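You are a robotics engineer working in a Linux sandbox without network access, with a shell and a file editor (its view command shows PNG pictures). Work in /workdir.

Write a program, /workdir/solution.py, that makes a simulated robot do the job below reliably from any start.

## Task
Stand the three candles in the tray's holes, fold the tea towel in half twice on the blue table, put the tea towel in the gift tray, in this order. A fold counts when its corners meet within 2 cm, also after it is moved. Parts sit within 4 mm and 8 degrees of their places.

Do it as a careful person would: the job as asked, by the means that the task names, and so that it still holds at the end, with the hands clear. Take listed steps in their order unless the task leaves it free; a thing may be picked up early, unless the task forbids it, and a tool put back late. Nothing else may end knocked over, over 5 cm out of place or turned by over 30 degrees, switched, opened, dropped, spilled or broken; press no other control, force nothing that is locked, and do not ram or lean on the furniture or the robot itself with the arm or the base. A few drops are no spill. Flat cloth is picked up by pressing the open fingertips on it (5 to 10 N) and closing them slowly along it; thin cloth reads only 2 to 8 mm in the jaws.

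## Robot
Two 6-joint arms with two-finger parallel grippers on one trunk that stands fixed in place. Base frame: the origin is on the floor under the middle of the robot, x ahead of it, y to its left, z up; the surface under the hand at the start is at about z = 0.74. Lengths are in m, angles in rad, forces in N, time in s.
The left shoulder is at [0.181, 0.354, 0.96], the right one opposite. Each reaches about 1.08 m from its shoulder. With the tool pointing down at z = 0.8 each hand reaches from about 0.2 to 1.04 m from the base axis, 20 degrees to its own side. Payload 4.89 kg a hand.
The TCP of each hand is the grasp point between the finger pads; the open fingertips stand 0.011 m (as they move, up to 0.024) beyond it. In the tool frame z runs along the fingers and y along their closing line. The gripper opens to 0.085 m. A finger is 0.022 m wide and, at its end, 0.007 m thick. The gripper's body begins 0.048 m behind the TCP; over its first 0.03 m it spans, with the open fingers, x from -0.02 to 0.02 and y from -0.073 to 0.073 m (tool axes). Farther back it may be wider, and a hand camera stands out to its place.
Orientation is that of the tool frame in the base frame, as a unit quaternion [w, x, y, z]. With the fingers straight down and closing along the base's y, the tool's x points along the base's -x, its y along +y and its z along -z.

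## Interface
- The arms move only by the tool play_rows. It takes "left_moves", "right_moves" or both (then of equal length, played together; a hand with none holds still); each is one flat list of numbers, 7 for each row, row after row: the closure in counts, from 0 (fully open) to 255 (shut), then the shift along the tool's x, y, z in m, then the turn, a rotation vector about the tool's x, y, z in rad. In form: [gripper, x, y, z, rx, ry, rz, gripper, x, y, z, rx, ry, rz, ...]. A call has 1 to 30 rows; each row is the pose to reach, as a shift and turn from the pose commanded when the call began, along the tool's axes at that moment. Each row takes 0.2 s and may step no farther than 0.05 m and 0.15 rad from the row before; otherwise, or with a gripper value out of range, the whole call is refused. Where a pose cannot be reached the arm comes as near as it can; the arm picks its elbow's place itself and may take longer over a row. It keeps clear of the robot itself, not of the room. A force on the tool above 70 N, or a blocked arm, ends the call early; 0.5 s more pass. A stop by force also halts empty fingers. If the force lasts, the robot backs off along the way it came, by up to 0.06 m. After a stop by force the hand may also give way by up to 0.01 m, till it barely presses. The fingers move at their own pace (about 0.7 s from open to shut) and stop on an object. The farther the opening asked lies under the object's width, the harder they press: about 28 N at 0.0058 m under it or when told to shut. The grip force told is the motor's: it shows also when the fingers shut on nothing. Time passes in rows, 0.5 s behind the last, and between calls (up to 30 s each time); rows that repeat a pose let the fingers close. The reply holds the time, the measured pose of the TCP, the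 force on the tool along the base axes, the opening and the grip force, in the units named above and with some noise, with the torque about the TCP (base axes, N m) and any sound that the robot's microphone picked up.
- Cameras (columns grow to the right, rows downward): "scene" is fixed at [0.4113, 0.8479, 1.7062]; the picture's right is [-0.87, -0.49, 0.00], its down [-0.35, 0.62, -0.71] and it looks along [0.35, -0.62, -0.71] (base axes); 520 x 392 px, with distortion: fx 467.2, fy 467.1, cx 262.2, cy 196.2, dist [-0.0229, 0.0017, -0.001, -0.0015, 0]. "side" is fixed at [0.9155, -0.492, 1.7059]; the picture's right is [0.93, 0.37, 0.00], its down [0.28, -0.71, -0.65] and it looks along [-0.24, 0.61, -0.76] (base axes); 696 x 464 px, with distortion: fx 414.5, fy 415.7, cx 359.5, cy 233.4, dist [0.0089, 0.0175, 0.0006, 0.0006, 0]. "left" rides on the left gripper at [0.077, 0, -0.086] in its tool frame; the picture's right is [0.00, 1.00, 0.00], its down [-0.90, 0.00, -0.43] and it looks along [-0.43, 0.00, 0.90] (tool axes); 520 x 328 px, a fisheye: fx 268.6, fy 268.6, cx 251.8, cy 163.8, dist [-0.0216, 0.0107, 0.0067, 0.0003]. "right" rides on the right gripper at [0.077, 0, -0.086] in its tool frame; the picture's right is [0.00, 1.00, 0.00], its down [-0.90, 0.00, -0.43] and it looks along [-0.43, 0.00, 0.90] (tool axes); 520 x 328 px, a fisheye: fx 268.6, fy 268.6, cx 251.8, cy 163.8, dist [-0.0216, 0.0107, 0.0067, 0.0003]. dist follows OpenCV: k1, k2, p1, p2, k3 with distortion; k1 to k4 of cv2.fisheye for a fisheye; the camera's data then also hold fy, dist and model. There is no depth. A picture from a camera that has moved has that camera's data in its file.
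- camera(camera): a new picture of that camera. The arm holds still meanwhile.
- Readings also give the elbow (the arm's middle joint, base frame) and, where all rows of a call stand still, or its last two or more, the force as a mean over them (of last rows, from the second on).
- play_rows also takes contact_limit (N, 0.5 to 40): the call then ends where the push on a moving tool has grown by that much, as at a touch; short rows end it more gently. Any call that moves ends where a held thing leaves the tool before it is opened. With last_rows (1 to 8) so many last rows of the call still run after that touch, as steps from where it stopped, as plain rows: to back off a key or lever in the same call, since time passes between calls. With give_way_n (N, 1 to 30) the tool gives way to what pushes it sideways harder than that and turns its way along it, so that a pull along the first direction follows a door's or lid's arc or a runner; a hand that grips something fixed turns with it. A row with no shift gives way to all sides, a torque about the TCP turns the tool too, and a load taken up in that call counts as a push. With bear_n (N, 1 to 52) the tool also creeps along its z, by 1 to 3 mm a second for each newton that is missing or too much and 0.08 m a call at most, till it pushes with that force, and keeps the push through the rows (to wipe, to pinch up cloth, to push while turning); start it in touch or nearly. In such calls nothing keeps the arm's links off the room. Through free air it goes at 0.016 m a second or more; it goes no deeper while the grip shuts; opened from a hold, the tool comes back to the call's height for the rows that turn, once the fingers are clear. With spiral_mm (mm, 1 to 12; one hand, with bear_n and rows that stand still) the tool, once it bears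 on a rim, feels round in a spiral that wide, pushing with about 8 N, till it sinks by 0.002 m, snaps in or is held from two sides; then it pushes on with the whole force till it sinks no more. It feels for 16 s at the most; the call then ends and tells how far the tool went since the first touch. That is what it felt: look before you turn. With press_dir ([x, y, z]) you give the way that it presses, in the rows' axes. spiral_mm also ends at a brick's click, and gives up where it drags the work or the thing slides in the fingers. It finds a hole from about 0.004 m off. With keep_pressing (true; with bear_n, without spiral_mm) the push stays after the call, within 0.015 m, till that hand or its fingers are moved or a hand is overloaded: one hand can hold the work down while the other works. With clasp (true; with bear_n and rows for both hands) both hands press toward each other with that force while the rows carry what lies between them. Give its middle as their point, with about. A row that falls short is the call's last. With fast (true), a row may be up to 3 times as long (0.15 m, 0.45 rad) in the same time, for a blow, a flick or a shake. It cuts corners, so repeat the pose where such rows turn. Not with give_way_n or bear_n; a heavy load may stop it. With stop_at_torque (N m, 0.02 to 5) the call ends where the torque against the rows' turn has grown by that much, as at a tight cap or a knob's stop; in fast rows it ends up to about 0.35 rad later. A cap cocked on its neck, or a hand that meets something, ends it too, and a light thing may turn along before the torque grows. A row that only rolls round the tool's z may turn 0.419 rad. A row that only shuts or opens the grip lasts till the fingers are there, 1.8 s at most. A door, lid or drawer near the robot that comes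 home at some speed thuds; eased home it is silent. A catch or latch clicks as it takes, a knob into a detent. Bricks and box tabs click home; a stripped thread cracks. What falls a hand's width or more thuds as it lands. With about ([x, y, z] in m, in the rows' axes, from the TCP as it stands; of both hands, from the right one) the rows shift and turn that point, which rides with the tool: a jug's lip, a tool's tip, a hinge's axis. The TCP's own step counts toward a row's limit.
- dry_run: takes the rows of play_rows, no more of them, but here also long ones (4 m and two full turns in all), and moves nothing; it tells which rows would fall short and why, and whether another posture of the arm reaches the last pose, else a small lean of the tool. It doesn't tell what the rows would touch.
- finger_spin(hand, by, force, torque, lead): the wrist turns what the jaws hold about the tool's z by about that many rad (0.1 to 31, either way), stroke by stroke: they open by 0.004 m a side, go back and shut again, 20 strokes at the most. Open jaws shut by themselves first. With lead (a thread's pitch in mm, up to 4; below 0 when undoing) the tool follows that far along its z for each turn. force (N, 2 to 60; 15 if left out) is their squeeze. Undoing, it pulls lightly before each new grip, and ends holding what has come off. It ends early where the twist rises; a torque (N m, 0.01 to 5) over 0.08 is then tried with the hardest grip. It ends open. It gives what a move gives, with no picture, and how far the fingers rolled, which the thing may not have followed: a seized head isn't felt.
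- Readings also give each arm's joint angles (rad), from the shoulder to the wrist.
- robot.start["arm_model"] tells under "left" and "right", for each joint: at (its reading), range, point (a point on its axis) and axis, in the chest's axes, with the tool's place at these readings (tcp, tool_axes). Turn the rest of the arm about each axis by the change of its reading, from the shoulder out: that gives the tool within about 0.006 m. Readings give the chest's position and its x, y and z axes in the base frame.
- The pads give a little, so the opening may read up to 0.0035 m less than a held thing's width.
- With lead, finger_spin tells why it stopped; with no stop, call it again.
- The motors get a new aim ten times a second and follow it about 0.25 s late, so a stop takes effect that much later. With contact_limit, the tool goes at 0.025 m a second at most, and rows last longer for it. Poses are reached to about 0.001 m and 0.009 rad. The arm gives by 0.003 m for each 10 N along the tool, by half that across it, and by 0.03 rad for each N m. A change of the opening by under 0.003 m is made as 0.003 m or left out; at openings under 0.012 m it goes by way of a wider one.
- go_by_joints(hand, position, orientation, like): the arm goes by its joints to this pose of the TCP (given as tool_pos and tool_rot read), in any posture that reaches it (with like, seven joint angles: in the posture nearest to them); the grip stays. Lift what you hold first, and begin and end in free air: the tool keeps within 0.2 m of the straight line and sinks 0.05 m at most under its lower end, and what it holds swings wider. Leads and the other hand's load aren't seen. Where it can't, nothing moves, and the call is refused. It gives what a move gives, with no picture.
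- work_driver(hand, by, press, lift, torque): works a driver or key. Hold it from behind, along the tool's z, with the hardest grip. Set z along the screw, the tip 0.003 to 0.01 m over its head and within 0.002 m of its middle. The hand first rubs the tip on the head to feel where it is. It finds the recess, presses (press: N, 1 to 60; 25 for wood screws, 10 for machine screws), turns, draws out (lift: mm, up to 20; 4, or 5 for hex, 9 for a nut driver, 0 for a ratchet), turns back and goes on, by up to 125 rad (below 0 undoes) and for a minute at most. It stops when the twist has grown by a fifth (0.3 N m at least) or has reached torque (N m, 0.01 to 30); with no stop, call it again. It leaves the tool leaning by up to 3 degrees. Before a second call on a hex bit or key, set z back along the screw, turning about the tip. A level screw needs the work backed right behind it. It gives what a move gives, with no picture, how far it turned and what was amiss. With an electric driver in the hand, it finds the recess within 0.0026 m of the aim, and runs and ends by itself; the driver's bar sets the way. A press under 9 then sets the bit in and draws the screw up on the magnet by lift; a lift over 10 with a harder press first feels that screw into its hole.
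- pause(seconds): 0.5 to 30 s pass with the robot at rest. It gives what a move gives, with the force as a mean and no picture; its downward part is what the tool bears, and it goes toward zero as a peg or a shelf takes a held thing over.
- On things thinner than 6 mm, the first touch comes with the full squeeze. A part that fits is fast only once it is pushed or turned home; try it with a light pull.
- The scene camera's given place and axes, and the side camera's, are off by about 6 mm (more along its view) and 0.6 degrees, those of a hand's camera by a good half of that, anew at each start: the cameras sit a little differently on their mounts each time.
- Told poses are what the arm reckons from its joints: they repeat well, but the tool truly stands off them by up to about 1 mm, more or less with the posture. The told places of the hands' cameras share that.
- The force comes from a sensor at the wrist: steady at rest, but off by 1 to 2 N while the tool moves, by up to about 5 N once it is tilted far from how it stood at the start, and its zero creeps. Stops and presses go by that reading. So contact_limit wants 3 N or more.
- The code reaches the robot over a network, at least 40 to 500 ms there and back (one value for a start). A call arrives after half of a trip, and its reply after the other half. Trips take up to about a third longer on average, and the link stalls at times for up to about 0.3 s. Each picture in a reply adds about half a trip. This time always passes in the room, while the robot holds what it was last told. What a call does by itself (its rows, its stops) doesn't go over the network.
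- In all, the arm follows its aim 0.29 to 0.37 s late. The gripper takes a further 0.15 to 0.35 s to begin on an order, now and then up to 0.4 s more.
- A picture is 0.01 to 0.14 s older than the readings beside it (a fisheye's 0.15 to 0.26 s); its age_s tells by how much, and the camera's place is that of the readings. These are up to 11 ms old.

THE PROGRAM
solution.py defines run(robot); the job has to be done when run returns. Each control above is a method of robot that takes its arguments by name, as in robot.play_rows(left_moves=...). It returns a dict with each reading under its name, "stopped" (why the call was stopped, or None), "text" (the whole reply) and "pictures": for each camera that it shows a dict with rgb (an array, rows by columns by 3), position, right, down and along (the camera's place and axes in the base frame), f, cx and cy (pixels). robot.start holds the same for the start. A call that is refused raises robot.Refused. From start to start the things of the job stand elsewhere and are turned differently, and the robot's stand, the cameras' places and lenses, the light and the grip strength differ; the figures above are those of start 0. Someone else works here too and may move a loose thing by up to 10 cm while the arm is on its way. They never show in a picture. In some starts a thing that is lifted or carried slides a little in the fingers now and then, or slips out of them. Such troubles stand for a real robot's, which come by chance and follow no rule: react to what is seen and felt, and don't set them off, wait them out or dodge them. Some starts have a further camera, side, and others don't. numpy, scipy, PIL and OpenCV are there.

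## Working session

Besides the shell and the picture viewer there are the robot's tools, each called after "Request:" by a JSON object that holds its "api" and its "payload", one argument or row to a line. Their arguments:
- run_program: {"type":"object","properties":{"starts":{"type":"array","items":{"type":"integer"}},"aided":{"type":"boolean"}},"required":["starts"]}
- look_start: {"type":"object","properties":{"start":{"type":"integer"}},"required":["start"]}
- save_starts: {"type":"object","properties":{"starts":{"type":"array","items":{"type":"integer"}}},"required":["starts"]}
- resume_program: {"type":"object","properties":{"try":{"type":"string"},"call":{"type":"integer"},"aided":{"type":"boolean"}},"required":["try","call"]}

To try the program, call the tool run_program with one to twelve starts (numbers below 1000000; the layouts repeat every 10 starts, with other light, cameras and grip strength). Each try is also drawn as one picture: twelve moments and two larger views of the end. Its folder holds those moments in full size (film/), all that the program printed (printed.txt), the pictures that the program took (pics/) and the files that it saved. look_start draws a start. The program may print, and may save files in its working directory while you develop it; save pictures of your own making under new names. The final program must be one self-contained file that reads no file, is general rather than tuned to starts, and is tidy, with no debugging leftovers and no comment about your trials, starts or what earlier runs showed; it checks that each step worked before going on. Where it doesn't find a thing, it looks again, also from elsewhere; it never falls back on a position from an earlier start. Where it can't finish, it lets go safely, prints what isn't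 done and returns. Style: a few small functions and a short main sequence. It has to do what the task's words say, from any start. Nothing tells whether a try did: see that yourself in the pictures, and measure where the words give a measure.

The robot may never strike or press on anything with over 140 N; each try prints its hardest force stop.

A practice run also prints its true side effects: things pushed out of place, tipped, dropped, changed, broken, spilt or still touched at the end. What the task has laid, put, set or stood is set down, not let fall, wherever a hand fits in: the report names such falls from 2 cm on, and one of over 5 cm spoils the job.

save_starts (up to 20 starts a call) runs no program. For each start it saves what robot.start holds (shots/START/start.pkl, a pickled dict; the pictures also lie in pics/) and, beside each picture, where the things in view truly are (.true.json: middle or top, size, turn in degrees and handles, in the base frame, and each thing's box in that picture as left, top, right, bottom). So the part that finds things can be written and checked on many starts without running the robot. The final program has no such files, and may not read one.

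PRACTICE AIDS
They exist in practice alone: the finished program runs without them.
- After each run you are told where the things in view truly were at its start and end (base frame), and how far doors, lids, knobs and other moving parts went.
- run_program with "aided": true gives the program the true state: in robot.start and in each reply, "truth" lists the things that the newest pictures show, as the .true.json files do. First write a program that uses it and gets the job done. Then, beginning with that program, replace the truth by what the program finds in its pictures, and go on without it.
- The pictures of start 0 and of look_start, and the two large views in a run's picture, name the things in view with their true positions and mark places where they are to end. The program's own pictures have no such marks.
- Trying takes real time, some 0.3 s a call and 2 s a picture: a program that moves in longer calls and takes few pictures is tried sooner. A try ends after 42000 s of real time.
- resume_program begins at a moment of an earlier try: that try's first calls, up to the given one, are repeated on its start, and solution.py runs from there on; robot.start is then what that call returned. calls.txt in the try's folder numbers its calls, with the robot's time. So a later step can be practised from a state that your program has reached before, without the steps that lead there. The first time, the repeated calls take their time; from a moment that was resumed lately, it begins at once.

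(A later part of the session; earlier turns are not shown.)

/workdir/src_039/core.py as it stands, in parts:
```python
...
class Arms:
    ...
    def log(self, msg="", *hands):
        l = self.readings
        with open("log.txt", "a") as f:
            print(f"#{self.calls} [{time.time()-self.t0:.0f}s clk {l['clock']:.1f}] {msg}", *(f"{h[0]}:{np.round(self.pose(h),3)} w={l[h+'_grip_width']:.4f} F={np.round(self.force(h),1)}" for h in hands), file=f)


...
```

View /workdir/pics/m.png

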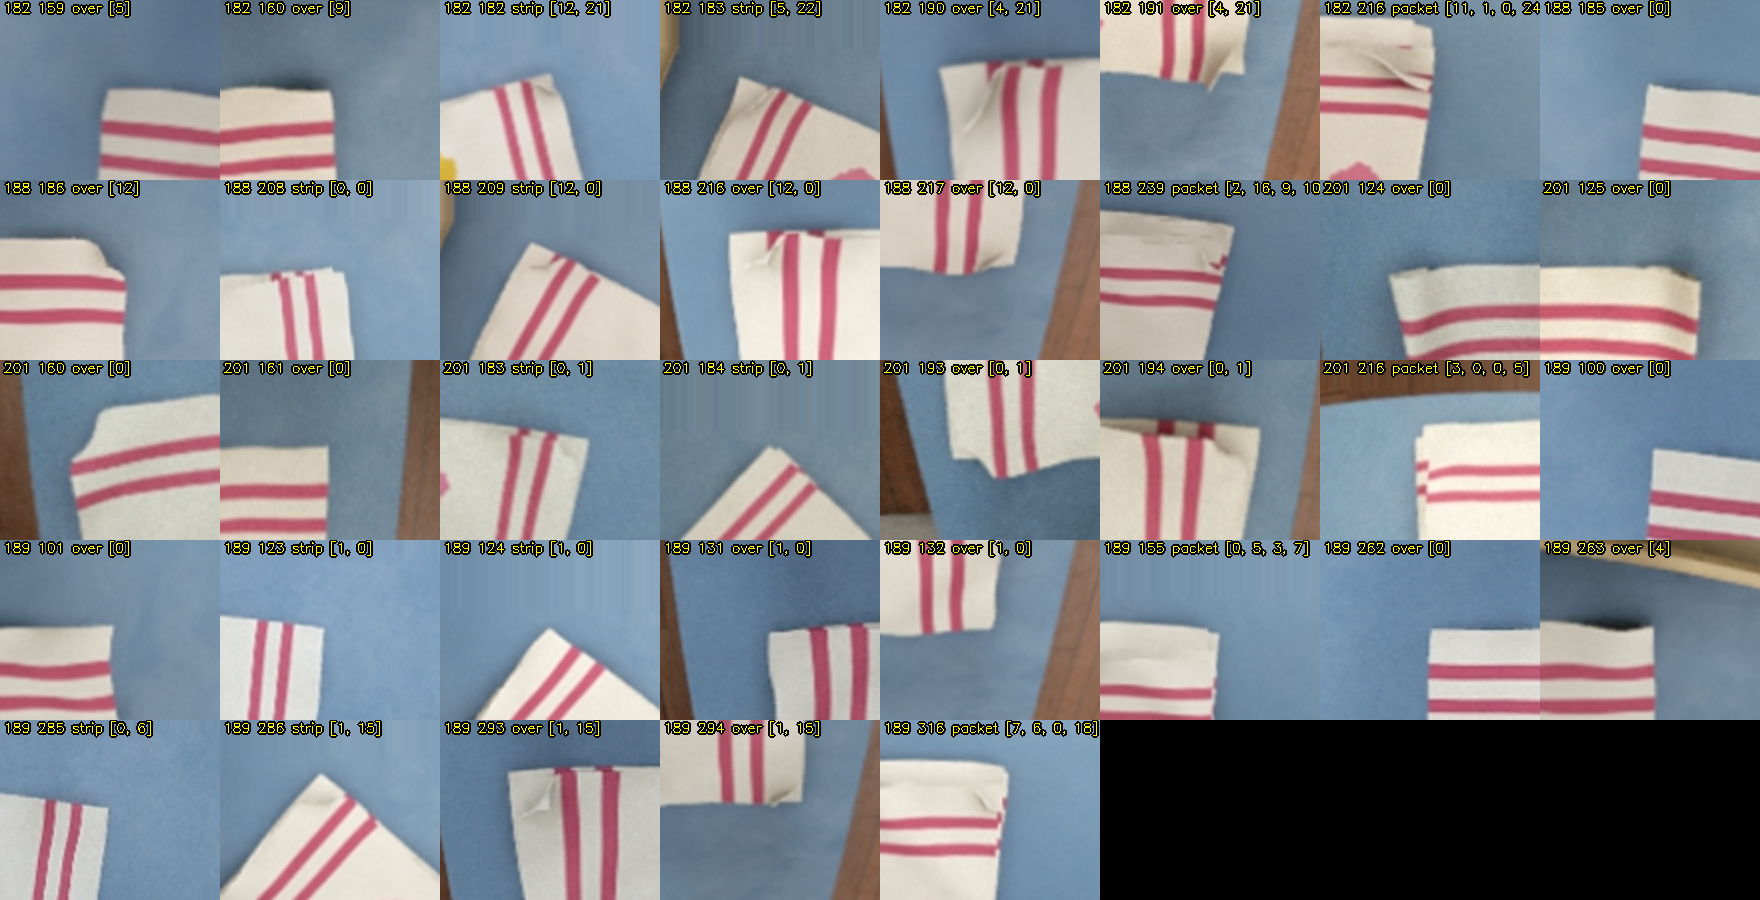

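```bash
cd /workdir && for d in 182 184 189 188; do echo $d; grep -E "!FOLD|== |chosen|nipped" runs/039_start$d/log.txt | sed -E 's/^#([0-9]+) \[[0-9]+s clk [0-9.]+\]/\1/; s/ open [0-9.]+ .*//; s/\[\(.*span/span/; s/ l:\[.*//' | cut -c1-150; done
```

```text
182
76 == s0: [[977, 80, 741], [869, -34, 741], [717, -24, 741], [857, 107, 764]]
76 chosen l3:0.55/59
86 == s1: [[818, 338, 764], [818, 76, 747], [668, 172, 742], [761, 480, 766]]
86 chosen l3:0.54/57 r1:0.48/4
98 == s2: [[772, 310, 741], [971, -97, 746], [676, 75, 742], [981, 344, 766]]
98 chosen l0:0.94/4
111 == s3: [[728, 511, 741], [739, 74, 747], [579, 374, 741], [789, 343, 741]]
111 chosen l0:0.47/3 r1:0.51/3
123 == s4: [[936, 318, 742], [954, -82, 742], [737, 178, 742], [809, 270, 742]]
123 chosen l2:0.97/3
133 == s5: [[726, -67, 756], [701, 164, 751], [712, 480, 741], [699, 123, 746]]
133 chosen l2:0.56/15 r0:0.74/143
145 == s6: [[843, -105, 744], [643, 228, 753], [931, 364, 741], [820, -37, 741]]
145 chosen EL1:0.75/2 r0:0.52/47
157 == s7: [[950, -155, 758], [923, 329, 745], [675, 322, 746], [761, -158, 750]]
157 !FOLD anchor left
160 == over span 0.487: [[-279, 193, 17], [202, 252, 4], [239, 7, 5], [-248, 6, 9]]
168 nipped 22N 18N
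174 == tail span 0.487: [[-249, 0, 2], [239, 1, 12], [224, 65, 50], [-205, 65, 58]]
177 == tail span 0.487: [[-249, 1, 2], [239, 0, 12], [225, 34, 41], [-203, 29, 49]]
183 == strip: [[-249, 1, 5], [239, 1, 12], [235, 12, 21], [-225, 5, 22]]
191 == over span 0.177: [[85, -9, 4], [105, 478, 12], [93, 473, 20], [83, 14, 21]]
199 nipped 15N 22N
205 == tail span 0.181: [[76, 90, 77], [77, -1, 1], [88, 2, 0], [75, 107, 46]]
208 == tail span 0.181: [[80, 36, 64], [75, -2, 1], [87, 1, 0], [78, 65, 43]]
211 == tail span 0.180: [[81, 37, 62], [76, -2, 1], [87, 2, 0], [80, 67, 41]]
216 == packet: [[89, 13, 11], [77, -2, 1], [88, 1, 0], [83, 39, 24]]
222 == slid: [[87, -14, 8], [75, -25, -9], [86, -15, -15], [83, 11, 24]]
227 nipped 22N r:[ 0.566  0.008  0.765  1.566  0.007 -0.903] w=0.0046 F=[-2.2 -1.2  2.7]
231 == held: [[86, -79, 31], [73, -100, 50], [77, -114, 43], [77, -74, 5]]
235 == tray: [[87, -69, 13], [72, -55, 19], [81, -69, 26], [87, -71, 5]]
237 == corner APART 24: [[87, -69, 13], [72, -55, 19], [81, -69, 26], [87, -71, 5]]
246 == s9: [[889, -278, 754], [903, -293, 760], [889, -284, 767], [887, -278, 746]]
246 chosen l2:-0.12/132
259 == s10: [[623, 207, 741], [725, 345, 741], [704, 420, 746], [607, 175, 756]]
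259 chosen l3:0.77/37
184
64 == s0: [[1045, 140, 741], [991, 3, 741], [846, -46, 741], [916, 82, 798]]
64 chosen l0:0.55/5
74 == s1: [[849, 566, 756], [853, 120, 746], [843, 170, 741], [872, 400, 742]]
74 chosen l0:0.52/50 r2:0.49/108
86 == s2: [[1024, 335, 747], [1063, -48, 741], [825, -163, 741], [805, 326, 741]]
86 !FOLD anchor left
89 == over span 0.493: [[241, 223, 6], [-143, 245, 0], [-247, 2, 0], [242, 4, 0]]
97 nipped 30N 30N
103 == tail span 0.492: [[244, 2, 0], [-243, -1, 3], [-243, 62, 70], [233, 68, 70]]
106 == tail span 0.492: [[244, 4, 0], [-243, -1, 3], [-235, 20, 57], [241, 23, 57]]
112 == strip: [[244, 1, 0], [-243, -1, 2], [-243, 1, 3], [242, 2, 3]]
120 == over span 0.186: [[206, 298, 0], [80, -2, 1], [79, 0, 2], [196, 296, 2]]
129 nipped 30N 29N
135 == tail span 0.177: [[83, -3, 4], [63, 86, 80], [64, 87, 78], [74, 2, 0]]
138 == tail span 0.177: [[81, -2, 4], [72, 36, 65], [73, 37, 64], [71, 2, 0]]
143 == packet: [[83, -3, 4], [79, 9, 5], [79, 15, 6], [74, 2, 0]]
149 == slid: [[90, -24, -5], [86, -14, 4], [86, -8, 6], [80, -18, -8]]
154 nipped 30N r:[ 0.666  0.006  0.766  1.573  0.008 -0.905] w=0.0046 F=[-0.1  2.8  3.4]
158 == held: [[85, -76, 33], [82, -76, 23], [84, -77, 19], [74, -85, 36]]
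162 == tray: [[88, -66, 8], [85, -72, 7], [84, -73, 5], [79, -71, 15]]
164 == corner APART 50: [[88, -66, 8], [85, -72, 7], [84, -73, 5], [79, -71, 15]]
173 == s4: [[987, -277, 749], [981, -280, 748], [980, -281, 746], [982, -286, 756]]
173 chosen r3:0.50/12
183 == s5: [[894, 23, 741], [772, 72, 741], [887, 132, 753], [1064, -167, 741]]
183 chosen l1:0.42/95 r3:0.49/46
195 == s6: [[735, -60, 749], [939, 299, 744], [867, 245, 741], [1033, -131, 749]]
195 chosen El1:0.35/46 R0:0.89/2
207 == s7: [[994, -123, 742], [1002, 301, 745], [882, 398, 741], [802, -67, 761]]
207 !FOLD anchor left
215 == over span 0.000: [[-257, 175, 6], [170, 150, 9], [245, 8, 0], [-216, -14, 20]]
218 == s8: [[890, -206, 747], [864, 221, 750], [721, 295, 741], [701, -166, 761]]
218 chosen EL2:0.85/1 R3:0.89/67
230 == s9: [[878, -212, 748], [741, 257, 755], [1009, 362, 745], [984, -101, 762]]
230 !FOLD anchor left
238 == over span 0.489: [[-250, -2, 9], [232, 4, 14], [263, 293, 2], [-177, 135, 21]]
246 nipped 4N 30N
252 == tail span 0.475: [[-266, 51, 76], [201, 71, 48], [224, 0, 0], [-248, 15, 20]]
255 == tail span 0.478: [[-254, 16, 61], [212, 49, 40], [225, 2, 0], [-248, 16, 20]]
258 == tail span 0.479: [[-255, 16, 62], [210, 40, 40], [227, 1, 0], [-248, 15, 20]]
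264 == strip: [[-251, -4, 17], [222, 20, 14], [238, -2, 0], [-247, 5, 11]]
272 == over span 0.185: [[86, -1, 9], [132, 304, 14], [164, 316, 0], [80, -1, 5]]
280 nipped 30N 30N
286 == tail span 0.186: [[87, 75, 81], [87, 5, 0], [88, 0, 1], [82, 75, 79]]
289 == tail span 0.186: [[85, 37, 67], [86, 6, 0], [87, 0, 1], [80, 37, 65]]
294 == packet: [[88, 7, 10], [87, 5, 0], [88, 0, 2], [85, 9, 8]]
300 == slid: [[89, -18, 10], [86, -14, -12], [89, -24, -4], [86, -15, 8]]
305 nipped 30N r:[ 0.665  0.006  0.766  1.576  0.002 -0.899] w=0.0046 F=[0.2 2.4 3.3]
309 == held: [[83, -69, 33], [66, -130, 23], [81, -76, 40], [79, -74, 32]]
313 == tray: [[87, -56, 5], [78, -78, 29], [88, -59, 8], [86, -60, 7]]
315 == corner APART 51: [[87, -56, 5], [78, -78, 29], [88, -59, 8], [86, -60, 7]]
189
64 == s0: [[891, 159, 741], [775, 43, 741], [642, 102, 741], [650, 223, 741]]
64 chosen l3:0.76/5
74 == s1: [[795, 330, 746], [737, 164, 741], [706, 277, 741], [723, 550, 745]]
74 chosen l3:0.44/46 r1:0.76/55
86 == s2: [[724, 352, 741], [923, 2, 741], [745, 22, 741], [918, 385, 751]]
86 chosen El3:0.46/64 R2:0.98/2
98 == s3: [[780, 493, 741], [673, 11, 741], [914, -40, 741], [930, 385, 758]]
98 !FOLD anchor left
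101 == over span 0.492: [[248, 2, 0], [-245, 3, 0], [-243, 249, 0], [176, 172, 17]]
109 nipped 39N 38N
115 == tail span 0.492: [[251, 60, 68], [-236, 58, 73], [-243, 3, 0], [245, 0, 0]]
118 == tail span 0.492: [[246, 21, 55], [-241, 22, 59], [-242, 6, 0], [247, -1, 0]]
124 == strip: [[247, -2, 1], [-244, 0, 1], [-244, 1, 0], [246, -1, 0]]
132 == over span 0.180: [[89, 488, 1], [86, -1, 1], [85, -2, 0], [88, 487, 0]]
141 nipped 39N 39N
147 == tail span 0.182: [[89, -1, 0], [100, 91, 73], [99, 91, 72], [80, -2, 11]]
150 == tail span 0.184: [[90, -1, 0], [87, 39, 61], [86, 38, 59], [81, -3, 11]]
155 == packet: [[89, -1, 0], [88, 15, 5], [87, 9, 3], [81, -4, 7]]
161 == slid: [[91, -19, -7], [89, -3, 4], [89, -10, 2], [83, -24, 4]]
166 nipped 4N r:[ 0.564  0.068  0.765  1.57  -0.001 -0.903] w=0.0056 F=[1.4 1.2 3.4]
170 == held: [[87, -83, 38], [87, -75, 19], [87, -79, 24], [77, -71, 32]]
174 == tray: [[89, -69, 10], [89, -73, 5], [89, -73, 7], [80, -62, 5]]
176 == corner APART 16: [[89, -69, 10], [89, -73, 5], [89, -73, 7], [80, -62, 5]]
185 == s5: [[888, -175, 751], [884, -175, 746], [884, -175, 748], [895, -184, 746]]
185 chosen l3:0.36/155
195 == s6: [[756, 486, 742], [651, 222, 741], [736, 184, 741], [753, 501, 741]]
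195 chosen l3:0.51/109 r2:0.53/34
207 == s7: [[823, 393, 742], [673, 72, 741], [919, -38, 757], [826, 414, 741]]
207 chosen El3:0.34/85 R1:0.98/2
219 == s8: [[880, 437, 743], [929, -2, 742], [658, 83, 741], [887, 438, 741]]
219 chosen l2:0.99/3
232 == s9: [[717, 38, 746], [653, 392, 741], [722, 619, 741], [841, 220, 741]]
232 chosen l2:0.50/6 r0:0.97/3
248 == s10: [[932, -71, 742], [670, 321, 741], [965, 509, 741], [722, 115, 745]]
248 chosen EL1:0.98/4 r0:0.45/50
260 == s11: [[934, -76, 754], [907, 404, 742], [658, 370, 741], [726, -115, 745]]
260 !FOLD anchor left
263 == over span 0.490: [[-237, 217, 13], [243, 254, 1], [242, 3, 0], [-248, 5, 4]]
271 nipped 39N 37N
277 == tail span 0.493: [[-245, 0, 1], [245, -2, 0], [240, 54, 74], [-221, 68, 54]]
280 == tail span 0.494: [[-245, 2, 1], [245, -2, 0], [241, 19, 61], [-222, 35, 44]]
286 == strip: [[-245, 0, 1], [245, -2, 0], [242, -1, 6], [-228, 13, 15]]
294 == over span 0.181: [[86, -5, 1], [85, 488, 0], [83, 484, 7], [74, 13, 15]]
302 nipped 5N 39N
308 == tail span 0.182: [[75, 84, 81], [86, -1, 7], [89, 3, 0], [62, 91, 65]]
311 == tail span 0.183: [[80, 33, 66], [85, -2, 7], [88, 2, 0], [67, 44, 54]]
316 == packet: [[87, 9, 7], [86, -1, 6], [89, 3, 0], [77, 23, 18]]
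322 == slid: [[88, -15, 6], [87, -24, 0], [91, -19, -7], [78, 0, 18]]
327 nipped 39N r:[ 0.564  0.068  0.765  1.565  0.006 -0.898] w=0.0040 F=[ 2.  -0.2  5. ]
331 == held: [[83, -68, 27], [78, -68, 31], [85, -78, 36], [71, -71, 10]]
335 == tray: [[86, -58, 6], [83, -55, 7], [87, -64, 12], [82, -61, 5]]
337 == corner APART 12: [[86, -58, 6], [83, -55, 7], [87, -64, 12], [82, -61, 5]]
188
100 == s0: [[979, 164, 741], [894, 39, 741], [728, 17, 741], [807, 142, 768]]
100 chosen l0:0.57/10
110 == s1: [[786, 610, 742], [846, 141, 742], [792, 73, 742], [714, 338, 743]]
110 chosen l0:0.55/4 r2:0.86/5
125 == s2: [[973, 440, 747], [926, -24, 742], [1012, -70, 741], [724, 284, 741]]
125 chosen EL3:0.94/4 r2:0.42/18
137 == s3: [[704, 286, 741], [949, -57, 750], [989, -72, 743], [973, 375, 743]]
137 chosen EL0:0.99/3 r2:0.47/32
149 == s4: [[983, 408, 742], [969, -71, 742], [1013, -87, 741], [833, 235, 741]]
149 chosen l3:0.85/20
159 == s5: [[903, 339, 741], [717, 79, 741], [754, 151, 755], [771, 540, 741]]
159 chosen l3:0.43/55 r1:0.60/94
171 == s6: [[783, 319, 741], [947, -65, 752], [739, -2, 741], [947, 381, 741]]
171 chosen El3:0.45/21 R2:0.89/5
183 == s7: [[786, 467, 741], [745, -11, 753], [965, -48, 741], [992, 389, 742]]
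183 !FOLD anchor left
186 == over span 0.491: [[245, 6, 0], [-235, 11, 12], [-251, 234, 0], [187, 219, 1]]
194 nipped 25N 11N
200 == tail span 0.489: [[245, 60, 68], [-222, 64, 60], [-245, -1, 0], [239, 0, 0]]
203 == tail span 0.490: [[248, 21, 56], [-220, 29, 49], [-244, 0, 0], [240, -1, 0]]
209 == strip: [[246, 3, 0], [-228, 10, 12], [-246, -1, 0], [239, -1, 0]]
217 == over span 0.182: [[111, 466, 1], [74, 13, 12], [84, -5, 0], [116, 459, 0]]
225 nipped 25N 25N
231 == tail span 0.184: [[92, 0, 3], [48, 84, 63], [57, 77, 80], [84, 3, 13]]
234 == tail span 0.185: [[89, -2, 3], [69, 45, 52], [78, 33, 65], [80, 0, 13]]
239 == packet: [[93, 0, 2], [76, 24, 16], [84, 7, 9], [85, 1, 10]]
245 == slid: [[93, -25, -6], [78, -1, 15], [85, -19, 7], [86, -26, 7]]
250 nipped 25N r:[ 0.616  0.066  0.764  1.571  0.    -0.902] w=0.0044 F=[0.8 0.4 0.8]
254 == held: [[85, -94, 50], [72, -74, 13], [82, -75, 36], [79, -76, 39]]
258 == tray: [[86, -59, 19], [73, -68, 5], [84, -57, 17], [82, -55, 18]]
260 == corner APART 53: [[86, -59, 19], [73, -68, 5], [84, -57, 17], [82, -55, 18]]
269 == s9: [[946, -181, 760], [937, -194, 746], [948, -183, 758], [950, -185, 759]]
269 chosen l1:0.27/8
279 == s10: [[771, 610, 741], [735, 264, 741], [765, 221, 741], [792, 553, 750]]
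279 chosen l0:0.50/18 r1:0.60/120
```

```bash
cd /workdir && cat t58.py && python3 t58.py corner 039 && for d in runs/036_* runs/039_*; do echo $d; grep -E "!FOLD|== (over|strip)" $d/log.txt | grep -A2 FOLD | sed -E 's/^#([0-9]+) \[[0-9]+s clk [0-9.]+\]/\1/; s/ open [0-9.]+ .*//; s/\[\(.*span/span/; s/ l:\[.*//' | grep -v -E "FOLD|^--" | cut -c1-150; done
```

```text
exec(open('dev2.py').read()); exec(open('src/towel.py').read()); exec(open('src/fold.py').read())
import glob
ims=[]
for d in sorted(x[5:] for b in sys.argv[2:] for x in glob.glob(f'runs/{b}_*')):
    if not os.path.exists(f'runs/{d}/scene.pkl'): continue
    sc=load_scene(d)
    for e in [e for e in views(d) if e['tag']==sys.argv[1]]:
        t=[x for x in e['truth'] or [] if x['name']=='tea towel']
        if not t: continue
        v=e['view']; tc=np.array(t[0]['own_corners']); uv=sc.tray.uv(tc)
        if np.abs(uv[:,1]+0.06).max()>0.06: continue
        side=np.sign(uv[:,0].mean()); long,short=-sc.tray.deep,-side*sc.tray.left
        sp=corner_spread(sc,v,long,short)
        print(d,'est %.0f'%(1000*sp),'true2D %.0f 3D %.0f'%(1000*spatial.distance.pdist(uv).max(),1000*spatial.distance.pdist(tc).max()),v.dev,np.round(1000*np.c_[uv,tc[:,2]-TRAY_FLOOR]).astype(int).tolist(),'cam',np.round(sc.tray.uv(v.position),2),round(v.position[2],2))
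        m=tc[:,:2].mean(axis=0); F=Frame(m,sc.tray.deep); P=F.grid((-0.06,0.06),(-0.07,0.05),0.0004)[::-1,::-1]; z=TRAY_FLOOR+0.008
        im=np.clip(v.sample(v.rgb,at_height(P,z)),0,255).astype(np.uint8).copy(); px=v.pixels(at_height(P,z))
        def at(p): q=np.unravel_index(np.linalg.norm(px-v.pixels(p),axis=-1).argmin(),P.shape[:2]); return int(q[1]),int(q[0])
        for p in tc: cv2.circle(im,at(p),2,(0,0,255) if p[2]==tc[:,2].max() else (0,0,0),-1)
        for k,p in enumerate(v.dev[0]): cv2.circle(im,at(np.r_[sc.tray.at(*np.array(p)/1000),TRAY_FLOOR+(0.01 if k==2 else 0.003)]),5,(255,0,0) if k==2 else (0,160,0),1)
        ims.append(label(im,f'{d[9:]} {1000*sp:.0f}'))
grid(ims,4)
039_start180 est 51 true2D 7 3D 12 ([[81, 118], [125, 92], [116, 91]], 0.21) [[85, -55, 11], [78, -55, 1], [81, -52, 2], [80, -50, 3]] cam [ 0.08 -0.14] 0.95
039_start182 est 24 true2D 22 3D 26 ([[70, -53], [88, -69], [88, -62]], 1.16) [[89, -68, 9], [74, -54, 15], [83, -68, 22], [89, -70, 1]] cam [ 0.08 -0.09] 0.97
039_start184 est 50 true2D 10 3D 12 ([[84, 123], [126, 95], [117, 91]], 0.25) [[89, -64, 4], [86, -70, 3], [85, -71, 1], [80, -69, 11]] cam [ 0.09 -0.16] 0.95
039_start184 est 51 true2D 24 3D 34 ([[82, 121], [126, 95], [117, 92]], 0.22) [[89, -54, 1], [80, -76, 25], [90, -57, 4], [88, -58, 3]] cam [ 0.09 -0.15] 0.95
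039_start185 est 11 true2D 8 3D 13 ([[79, -59], [85, -65], [88, -65]], 1.06) [[85, -61, 2], [81, -59, 5], [83, -67, 12], [83, -61, 1]] cam [ 0.08 -0.1 ] 0.97
039_start186 est 9 true2D 6 3D 8 ([[-82, -57], [-86, -61], [-91, -60]], 1.02) [[-81, -55, 2], [-82, -55, 4], [-84, -60, 7], [-80, -60, 1]] cam [-0.08 -0.09] 0.96
039_start186 est 14 true2D 24 3D 24 ([[-82, -49], [-86, -55], [-72, -56]], 1.33) [[-80, -58, 1], [-61, -58, 6], [-83, -51, 7], [-85, -55, 3]] cam [-0.08 -0.09] 0.96
039_start187 est 12 true2D 9 3D 10 ([[-77, -54], [-83, -62], [-87, -62]], 1.15) [[-76, -57, 1], [-83, -62, 7], [-80, -54, 8], [-79, -57, 4]] cam [-0.08 -0.11] 0.96
039_start187 est 12 true2D 7 3D 13 ([[-77, -54], [-83, -60], [-86, -62]], 1.12) [[-83, -60, 12], [-78, -57, 1], [-79, -54, 8], [-80, -56, 14]] cam [-0.08 -0.11] 0.96
039_start188 est 53 true2D 16 3D 21 ([[77, 104], [125, 82], [117, 83]], 0.21) [[88, -60, 15], [75, -69, 1], [86, -58, 13], [84, -56, 14]] cam [ 0.09 -0.13] 0.95
039_start189 est 16 true2D 14 3D 14 ([[82, -60], [92, -68], [95, -70]], 1.16) [[92, -67, 6], [92, -71, 1], [92, -71, 3], [83, -60, 1]] cam [ 0.09 -0.11] 0.96
039_start189 est 12 true2D 10 3D 11 ([[84, -52], [90, -60], [94, -59]], 1.14) [[88, -54, 2], [85, -51, 3], [89, -60, 8], [84, -57, 1]] cam [ 0.09 -0.1 ] 0.95
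039_start201 est 16 true2D 14 3D 14 ([[-79, -51], [-87, -65], [-89, -63]], 1.06) [[-82, -50, 5], [-81, -48, 7], [-87, -61, 6], [-78, -56, 3]] cam [-0.09 -0.06] 0.96
runs/036_start160
runs/036_start161
runs/036_start162
136 == over span 0.484: [[253, 268, 2], [-224, 171, 1], [-245, -2, 4], [237, 1, 0]]
157 == strip: [[248, -8, 0], [-246, -1, 0], [-241, 1, 2], [245, 5, 2]]
runs/036_start163
209 == over span 0.490: [[-250, 201, 0], [217, 251, 2], [239, 6, 4], [-249, 11, 3]]
230 == strip: [[-254, -13, 0], [231, -22, 0], [239, 3, 6], [-247, 4, 6]]
runs/036_start164
143 == over span 0.493: [[237, 321, 12], [-228, 254, 2], [-242, 3, 3], [248, 3, 0]]
164 == strip: [[251, 1, 0], [-237, -14, 2], [-244, 3, 1], [240, -1, 3]]
runs/036_start165
115 == over span 0.491: [[248, 263, 2], [-248, 268, 1], [-244, 0, 0], [244, 2, 0]]
136 == strip: [[245, 0, 0], [-246, -3, 0], [-240, -1, 2], [247, 1, 1]]
runs/036_start166
97 == over span 0.474: [[265, 288, 0], [-211, 212, 0], [-224, 1, 5], [246, 2, 0]]
118 == strip: [[249, 4, 0], [-239, 2, 0], [-247, -2, 2], [242, -2, 0]]
runs/036_start167
119 == over span 0.486: [[241, 4, 0], [-245, 0, 0], [-261, 283, 2], [236, 284, 4]]
140 == strip: [[252, 5, 3], [-238, -9, 0], [-246, 1, 0], [247, -1, 0]]
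runs/036_start168
runs/036_start169
102 == over span 0.492: [[245, 3, 0], [-245, 2, 0], [-266, 257, 0], [172, 224, 11]]
123 == strip: [[241, 5, 0], [-244, -3, 4], [-247, -27, 0], [236, -3, 0]]
168 == over span 0.492: [[-247, -2, 0], [241, -1, 2], [139, 48, 1], [-221, 339, 0]]
189 == strip: [[-240, 0, 3], [247, 4, 2], [241, -7, 0], [-247, 3, 0]]
runs/036_start170
107 == over span 0.480: [[235, 285, 0], [-212, 177, 1], [-244, -3, 0], [234, 2, 0]]
128 == strip: [[247, -9, 4], [-243, 0, 0], [-244, -3, 2], [247, 1, 4]]
runs/036_start171
202 == over span 0.000: [[234, 186, 1], [-224, 190, 6], [-236, 39, 0], [183, -12, 2]]
runs/039_start180
135 == over span 0.495: [[247, 6, 0], [-243, 4, 9], [-244, 227, 1], [179, 264, 6]]
158 == strip: [[246, 5, 1], [-237, 4, 9], [-245, 0, 0], [243, 0, 0]]
runs/039_start181
175 == over span 0.484: [[-224, 212, 6], [209, 239, 13], [245, -3, 8], [-235, 4, 0]]
201 == strip: [[-239, 0, 1], [246, -5, 6], [242, -6, 6], [-240, -1, 2]]
runs/039_start182
160 == over span 0.487: [[-279, 193, 17], [202, 252, 4], [239, 7, 5], [-248, 6, 9]]
183 == strip: [[-249, 1, 5], [239, 1, 12], [235, 12, 21], [-225, 5, 22]]
runs/039_start183
228 == over span 0.491: [[256, 259, 4], [-225, 283, 4], [-247, 2, 1], [244, 2, 0]]
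251 == strip: [[247, 0, 0], [-243, -2, 0], [-244, -6, 3], [245, 0, 2]]
runs/039_start184
89 == over span 0.493: [[241, 223, 6], [-143, 245, 0], [-247, 2, 0], [242, 4, 0]]
112 == strip: [[244, 1, 0], [-243, -1, 2], [-243, 1, 3], [242, 2, 3]]
215 == over span 0.000: [[-257, 175, 6], [170, 150, 9], [245, 8, 0], [-216, -14, 20]]
238 == over span 0.489: [[-250, -2, 9], [232, 4, 14], [263, 293, 2], [-177, 135, 21]]
264 == strip: [[-251, -4, 17], [222, 20, 14], [238, -2, 0], [-247, 5, 11]]
runs/039_start185
93 == over span 0.467: [[155, 335, 0], [-186, 1, 1], [-245, -2, 0], [218, 4, 0]]
116 == strip: [[245, -1, 3], [-243, 2, 0], [-246, 0, 2], [239, -1, 5]]
208 == over span 0.482: [[-219, 150, 1], [208, 282, 2], [231, 0, 8], [-245, 0, 3]]
231 == strip: [[-248, 0, 5], [238, -2, 0], [244, 5, 2], [-244, 2, 6]]
runs/039_start186
115 == over span 0.497: [[246, 5, 9], [-244, 3, 2], [-220, 345, 2], [220, 286, 2]]
138 == strip: [[225, -64, 12], [-238, 6, 2], [-237, 5, 1], [249, -31, 0]]
153 == over span 0.497: [[247, 285, 9], [-242, 238, 2], [-246, 1, 0], [247, 2, 0]]
176 == strip: [[247, -2, 0], [-244, -1, 0], [-245, 0, 1], [242, -2, 2]]
296 == over span 0.493: [[248, 5, 4], [-242, 4, 0], [-175, 232, 16], [212, 282, 4]]
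319 == strip: [[240, 6, 10], [-242, 5, 4], [-241, -1, 3], [246, -1, 2]]
runs/039_start187
97 == over span 0.498: [[247, 5, 0], [-248, 1, 0], [-241, 248, 5], [184, 304, 13]]
120 == strip: [[246, 5, 2], [-245, -3, 2], [-242, -2, 0], [245, 0, 0]]
278 == over span 0.497: [[-251, 1, 0], [242, 5, 9], [229, 253, 2], [-235, 290, 21]]
301 == strip: [[-250, 2, 14], [240, -1, 8], [242, -3, 0], [-241, -5, 12]]
runs/039_start188
186 == over span 0.491: [[245, 6, 0], [-235, 11, 12], [-251, 234, 0], [187, 219, 1]]
209 == strip: [[246, 3, 0], [-228, 10, 12], [-246, -1, 0], [239, -1, 0]]
runs/039_start189
101 == over span 0.492: [[248, 2, 0], [-245, 3, 0], [-243, 249, 0], [176, 172, 17]]
124 == strip: [[247, -2, 1], [-244, 0, 1], [-244, 1, 0], [246, -1, 0]]
263 == over span 0.490: [[-237, 217, 13], [243, 254, 1], [242, 3, 0], [-248, 5, 4]]
286 == strip: [[-245, 0, 1], [245, -2, 0], [242, -1, 6], [-228, 13, 15]]
runs/039_start191
98 == over span 0.490: [[247, 1, 0], [-234, 3, 12], [-234, 209, 2], [247, 228, 8]]
121 == strip: [[243, 1, 8], [-233, -6, 7], [-245, 1, 0], [245, 2, 6]]
runs/039_start201
125 == over span 0.489: [[251, 14, 0], [-243, 23, 0], [-250, 219, 2], [220, 147, 1]]
161 == over span 0.490: [[262, 285, 1], [-234, 284, 5], [-241, 1, 0], [231, 19, 0]]
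184 == strip: [[247, 0, 0], [-242, -2, 0], [-247, 1, 1], [225, 9, 1]]
```

View /workdir/pics/m.png

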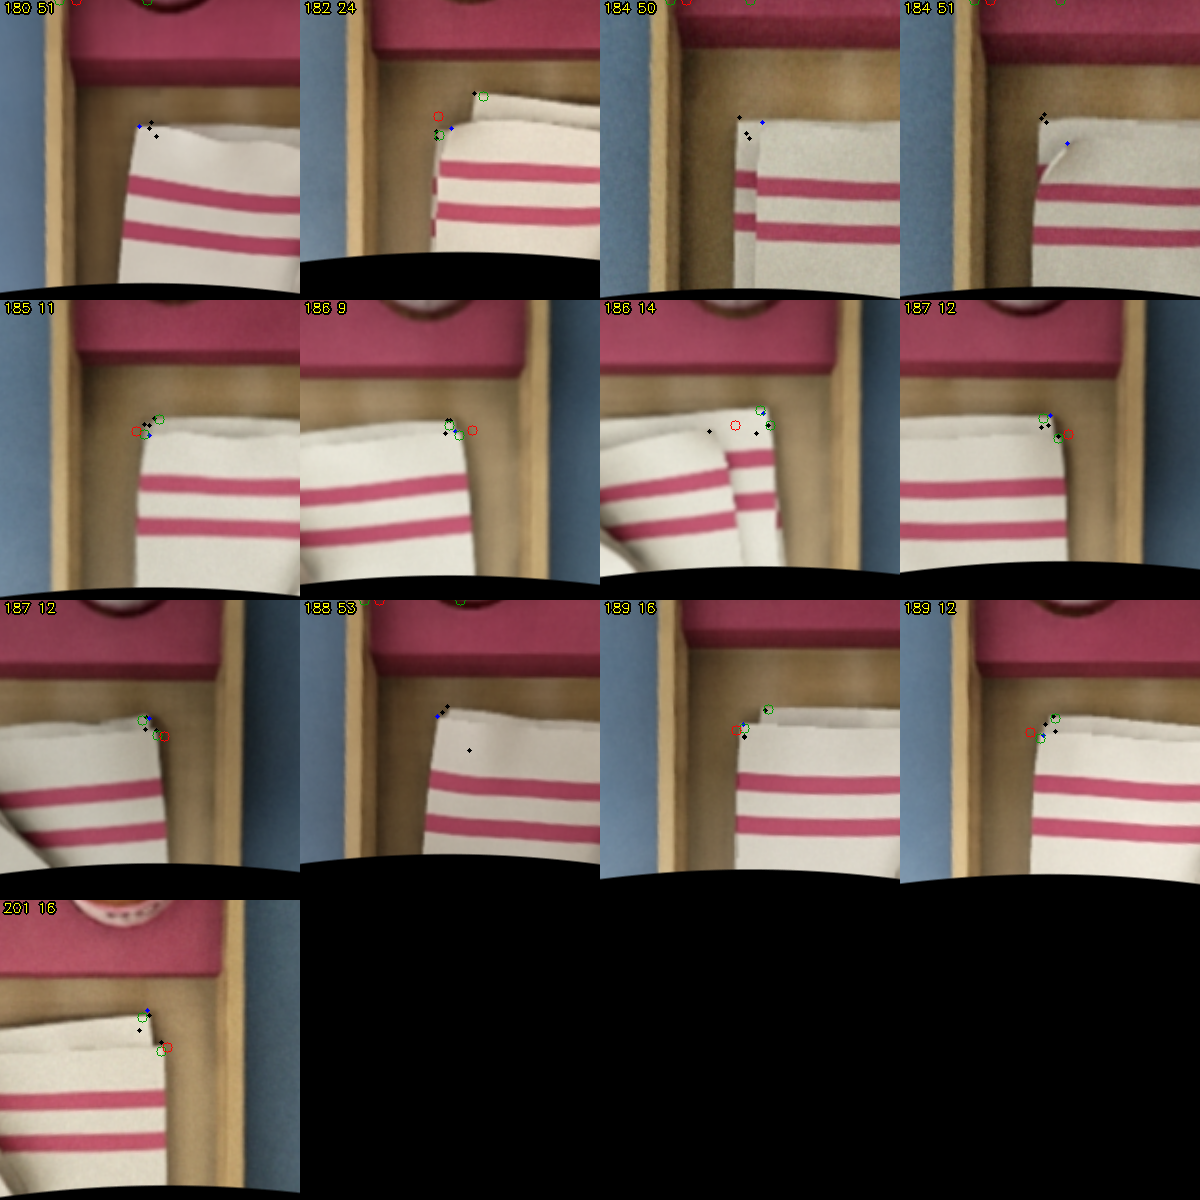

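```bash
cd /workdir && cat > t63.py <<'EOF'
import sys,glob,re,numpy as np
np.set_printoptions(linewidth=200)
rows=[]
for d in sorted(x for p in sys.argv[1:] for x in glob.glob(f'runs/{p}_*')):
    cur=None
    for l in open(d+'/log.txt'):
        if '!FOLD' in l: cur=dict(d=d[-3:],s=1 if 'left' in l else -1); rows.append(cur); continue
        m=re.search(r'== (\w+).*?: (\[\[.*\]\])',l)
        if not m or cur is None: continue
        c=np.array(eval(m[2]),float); k=m[1]
        if k=='over' and 'up' not in cur: cur['up']=set(np.argsort(c[:,1])[:2])
        elif k in('strip','packet','tray','corner'): cur[k]=c
        elif k=='tail' and 'strip' in cur: cur['tail']=c
        elif k=='over': cur['over2']=c
out=[]
for r in rows:
    if 'strip' not in r or 'packet' not in r: continue
    s=r['s']; st=r['strip']; tail=[i for i in range(4) if st[i,0]*s>0]; held=[i for i in range(4) if i not in tail]
    up=lambda p:[i for i in p if i in r['up']][0]; lo=lambda p:[i for i in p if i not in r['up']][0]
    L=[up(tail),lo(tail),lo(held),up(held)]
    st=st[L]; p=r['packet'][L]; p[:,0]*=s
    t=r.get('corner',r.get('tray'))
    if t is not None: t=t[L]; t[:,0]*=s; t[:,1]*=-1
    f=lambda a:' '.join(f'{x:4.0f}' for x in a)
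    print(r['d'],'strip: up longer tail/held',f([s*(st[0,0]-st[1,0]),-s*(st[3,0]-st[2,0])]),'up wider',f([st[1,1]-st[0,1],st[2,1]-st[3,1]]),'| table v',f(p[:,1]),'u',f(p[:,0]-85),'z',f(p[:,2]),'| tray v',f(t[:,1]-np.median(t[:,1])) if t is not None else '','u',f(t[:,0]-np.median(t[:,0])) if t is not None else '')
EOF
python3 t63.py 039 036
```

```text
165 strip: up longer tail/held    2   -6 up wider   -1   -2 | table v    1   -1   -1    7 u   -9   -1   -1   -2 z    0    1    3    6 | tray v   12    0   -3    0 u  -13    0    1    0
166 strip: up longer tail/held    8   -7 up wider    4    6 | table v    3    2   -3    4 u    5   -6   -4    2 z    0    2    3    5 | tray v    7    1   -4   -1 u    6   -4   -2    2
167 strip: up longer tail/held    5   -8 up wider   -6   10 | table v    0   -1   -4    2 u    7    4   -6    1 z    0    2    5    4 | tray v    7    1   -4   -1 u    6    2  -10   -2
169 strip: up longer tail/held    6   -7 up wider  -11    3 | table v    3    0   -6    2 u    3    4   -6   -4 z    0    4    4    8 | tray v   14    3   -6   -3 u    4    4   -4   -4
170 strip: up longer tail/held    0    1 up wider  -10    3 | table v   -2  -17    8   10 u    3   -9   -4   -3 z    0    3    7   10 | tray v  u 
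180 strip: up longer tail/held    3   -8 up wider   -5   -4 | table v    1    4   10   17 u    3   -1   -2   -6 z    7   15   13   15 | tray v    2   -4   -2    2 u    4   -0    0   -2
181 strip: up longer tail/held    1   -4 up wider    1    1 | table v   -1  -16   16   20 u    3  -19    5    4 z    9    3    6    8 | tray v   53  -25    0    0 u  -63  -13   14   13
182 strip: up longer tail/held   -4  -24 up wider  -11   -4 | table v    1   -2   13   39 u    3   -8    4   -2 z    0    1   11   24 | tray v    0  -14    0    2 u   -3  -12    3    3
183 strip: up longer tail/held   -2    1 up wider    0    4 | table v   -2  -17    9   12 u    4  -10   -4   -2 z    0    1    4    6 | tray v  u 
184 strip: up longer tail/held   -2   -0 up wider   -1   -2 | table v    2   -3    9   15 u  -11   -2   -6   -6 z    0    4    5    6 | tray v   -0   -6    0    2 u   -6    4    0   -0
184 strip: up longer tail/held  -16    4 up wider  -22    9 | table v    5    0    9    7 u    2    3    0    3 z    0    2    8   10 | tray v   18   -0    0   -4 u   -8    2   -0    0Traceback (most recent call last):
  File "/workdir/t63.py", line 20, in <module>
    L=[up(tail),lo(tail),lo(held),up(held)]
       ~~^^^^^^
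  File "/workdir/t63.py", line 19, in <lambda>
    up=lambda p:[i for i in p if i in r['up']][0]; lo=lambda p:[i for i in p if i not in r['up']][0]
                ~~~~~~~~~~~~~~~~~~~~~~~~~~~~~~^^^
IndexError: list index out of range
```

```bash
cd /workdir && sed -i "s/cur\['up'\]=set(np.argsort(c\[:,1\])\[:2\])/cur['up']=min([{0,1},{2,3}],key=lambda p:c[list(p),1].sum())/" t63.py && python3 t63.py 039 036 030 | cut -c1-220
```

```text
165 strip: up longer tail/held    2   -6 up wider   -1   -2 | table v    1   -1   -1    7 u   -9   -1   -1   -2 z    0    1    3    6 | tray v   12    0   -3    0 u  -13    0    1    0
166 strip: up longer tail/held    8   -7 up wider    4    6 | table v    3    2   -3    4 u    5   -6   -4    2 z    0    2    3    5 | tray v    7    1   -4   -1 u    6   -4   -2    2
167 strip: up longer tail/held    5   -8 up wider   -6   10 | table v    0   -1   -4    2 u    7    4   -6    1 z    0    2    5    4 | tray v    7    1   -4   -1 u    6    2  -10   -2
169 strip: up longer tail/held    6   -7 up wider  -11    3 | table v    3    0   -6    2 u    3    4   -6   -4 z    0    4    4    8 | tray v   14    3   -6   -3 u    4    4   -4   -4
170 strip: up longer tail/held    0    1 up wider  -10    3 | table v   -2  -17    8   10 u    3   -9   -4   -3 z    0    3    7   10 | tray v  u 
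180 strip: up longer tail/held    3   -8 up wider   -5   -4 | table v    1    4   10   17 u    3   -1   -2   -6 z    7   15   13   15 | tray v    2   -4   -2    2 u    4   -0    0   -2
181 strip: up longer tail/held    1   -4 up wider    1    1 | table v   -1  -16   16   20 u    3  -19    5    4 z    9    3    6    8 | tray v   53  -25    0    0 u  -63  -13   14   13
182 strip: up longer tail/held   -4  -24 up wider  -11   -4 | table v    1   -2   13   39 u    3   -8    4   -2 z    0    1   11   24 | tray v    0  -14    0    2 u   -3  -12    3    3
183 strip: up longer tail/held   -2    1 up wider    0    4 | table v   -2  -17    9   12 u    4  -10   -4   -2 z    0    1    4    6 | tray v  u 
184 strip: up longer tail/held   -2   -0 up wider   -1   -2 | table v    2   -3    9   15 u  -11   -2   -6   -6 z    0    4    5    6 | tray v   -0   -6    0    2 u   -6    4    0   -0
184 strip: up longer tail/held  -16    4 up wider  -22    9 | table v    5    0    9    7 u    2    3    0    3 z    0    2    8   10 | tray v   18   -0    0   -4 u   -8    2   -0    0
185 strip: up longer tail/held   -6    3 up wider    0    2 | table v   -3  -19   16   16 u    1  -16    0    0 z    1    3    5    6 | tray v  u 
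185 strip: up longer tail/held    6   -4 up wider   -7   -2 | table v    1   -1    6   10 u    1   -3    0   -2 z    0    5    8   10 | tray v    6   -2    0    0 u    0   -2    2    0
186 strip: up longer tail/held    1   -5 up wider   -1    0 | table v   -1    0    4   12 u    3    3    0   -1 z    0    2    4    5 | tray v    2   -2   -2    2 u    2    0   -0   -2
186 strip: up longer tail/held    1   -6 up wider   -6   -7 | table v   -2   -2    7   15 u  -13    1    2   -4 z    1    0    5   11 | tray v    2   -6   -2    2 u  -20    2    4   -2
187 strip: up longer tail/held    3    1 up wider    1   -5 | table v    3    0    7   10 u    6    2    0   -2 z    1    2    5    7 | tray v    5   -3    0    0 u    4    0   -0   -4
187 strip: up longer tail/held    9   -2 up wider   -7   -2 | table v    0   -2    0   10 u    8    1    0   -1 z    0    1   13   18 | tray v    4   -0   -2    0 u    4    0   -0   -2
188 strip: up longer tail/held    7  -18 up wider   -4  -11 | table v    0    1    7   24 u    8    0   -1   -9 z    2   10    9   16 | tray v    1   -3   -1   10 u    3   -1    1  -10
189 strip: up longer tail/held    1   -0 up wider    1    1 | table v   -1   -4    9   15 u    4   -4    2    3 z    0    7    3    5 | tray v   -2   -9    2    2 u    0   -9    0    0
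189 strip: up longer tail/held   -3  -17 up wider   -1  -13 | table v    3   -1    9   23 u    4    1    2   -8 z    0    6    7   18 | tray v    4   -4   -2    2 u    2   -2    2   -2
191 strip: up longer tail/held  -12   -2 up wider    7    1 | table v   22    0    7    7 u    3   -1   -1   -3 z    0    0    5    6 | tray v   84   -4   -2    2 u  -56    2    0   -0
201 strip: up longer tail/held    5  -22 up wider   -3   -9 | table v    7   -2    5   15 u    5   -1   -2   -6 z    0    0    3    5 | tray v    8   -5   -3    3 u    6   -0    0   -4
```

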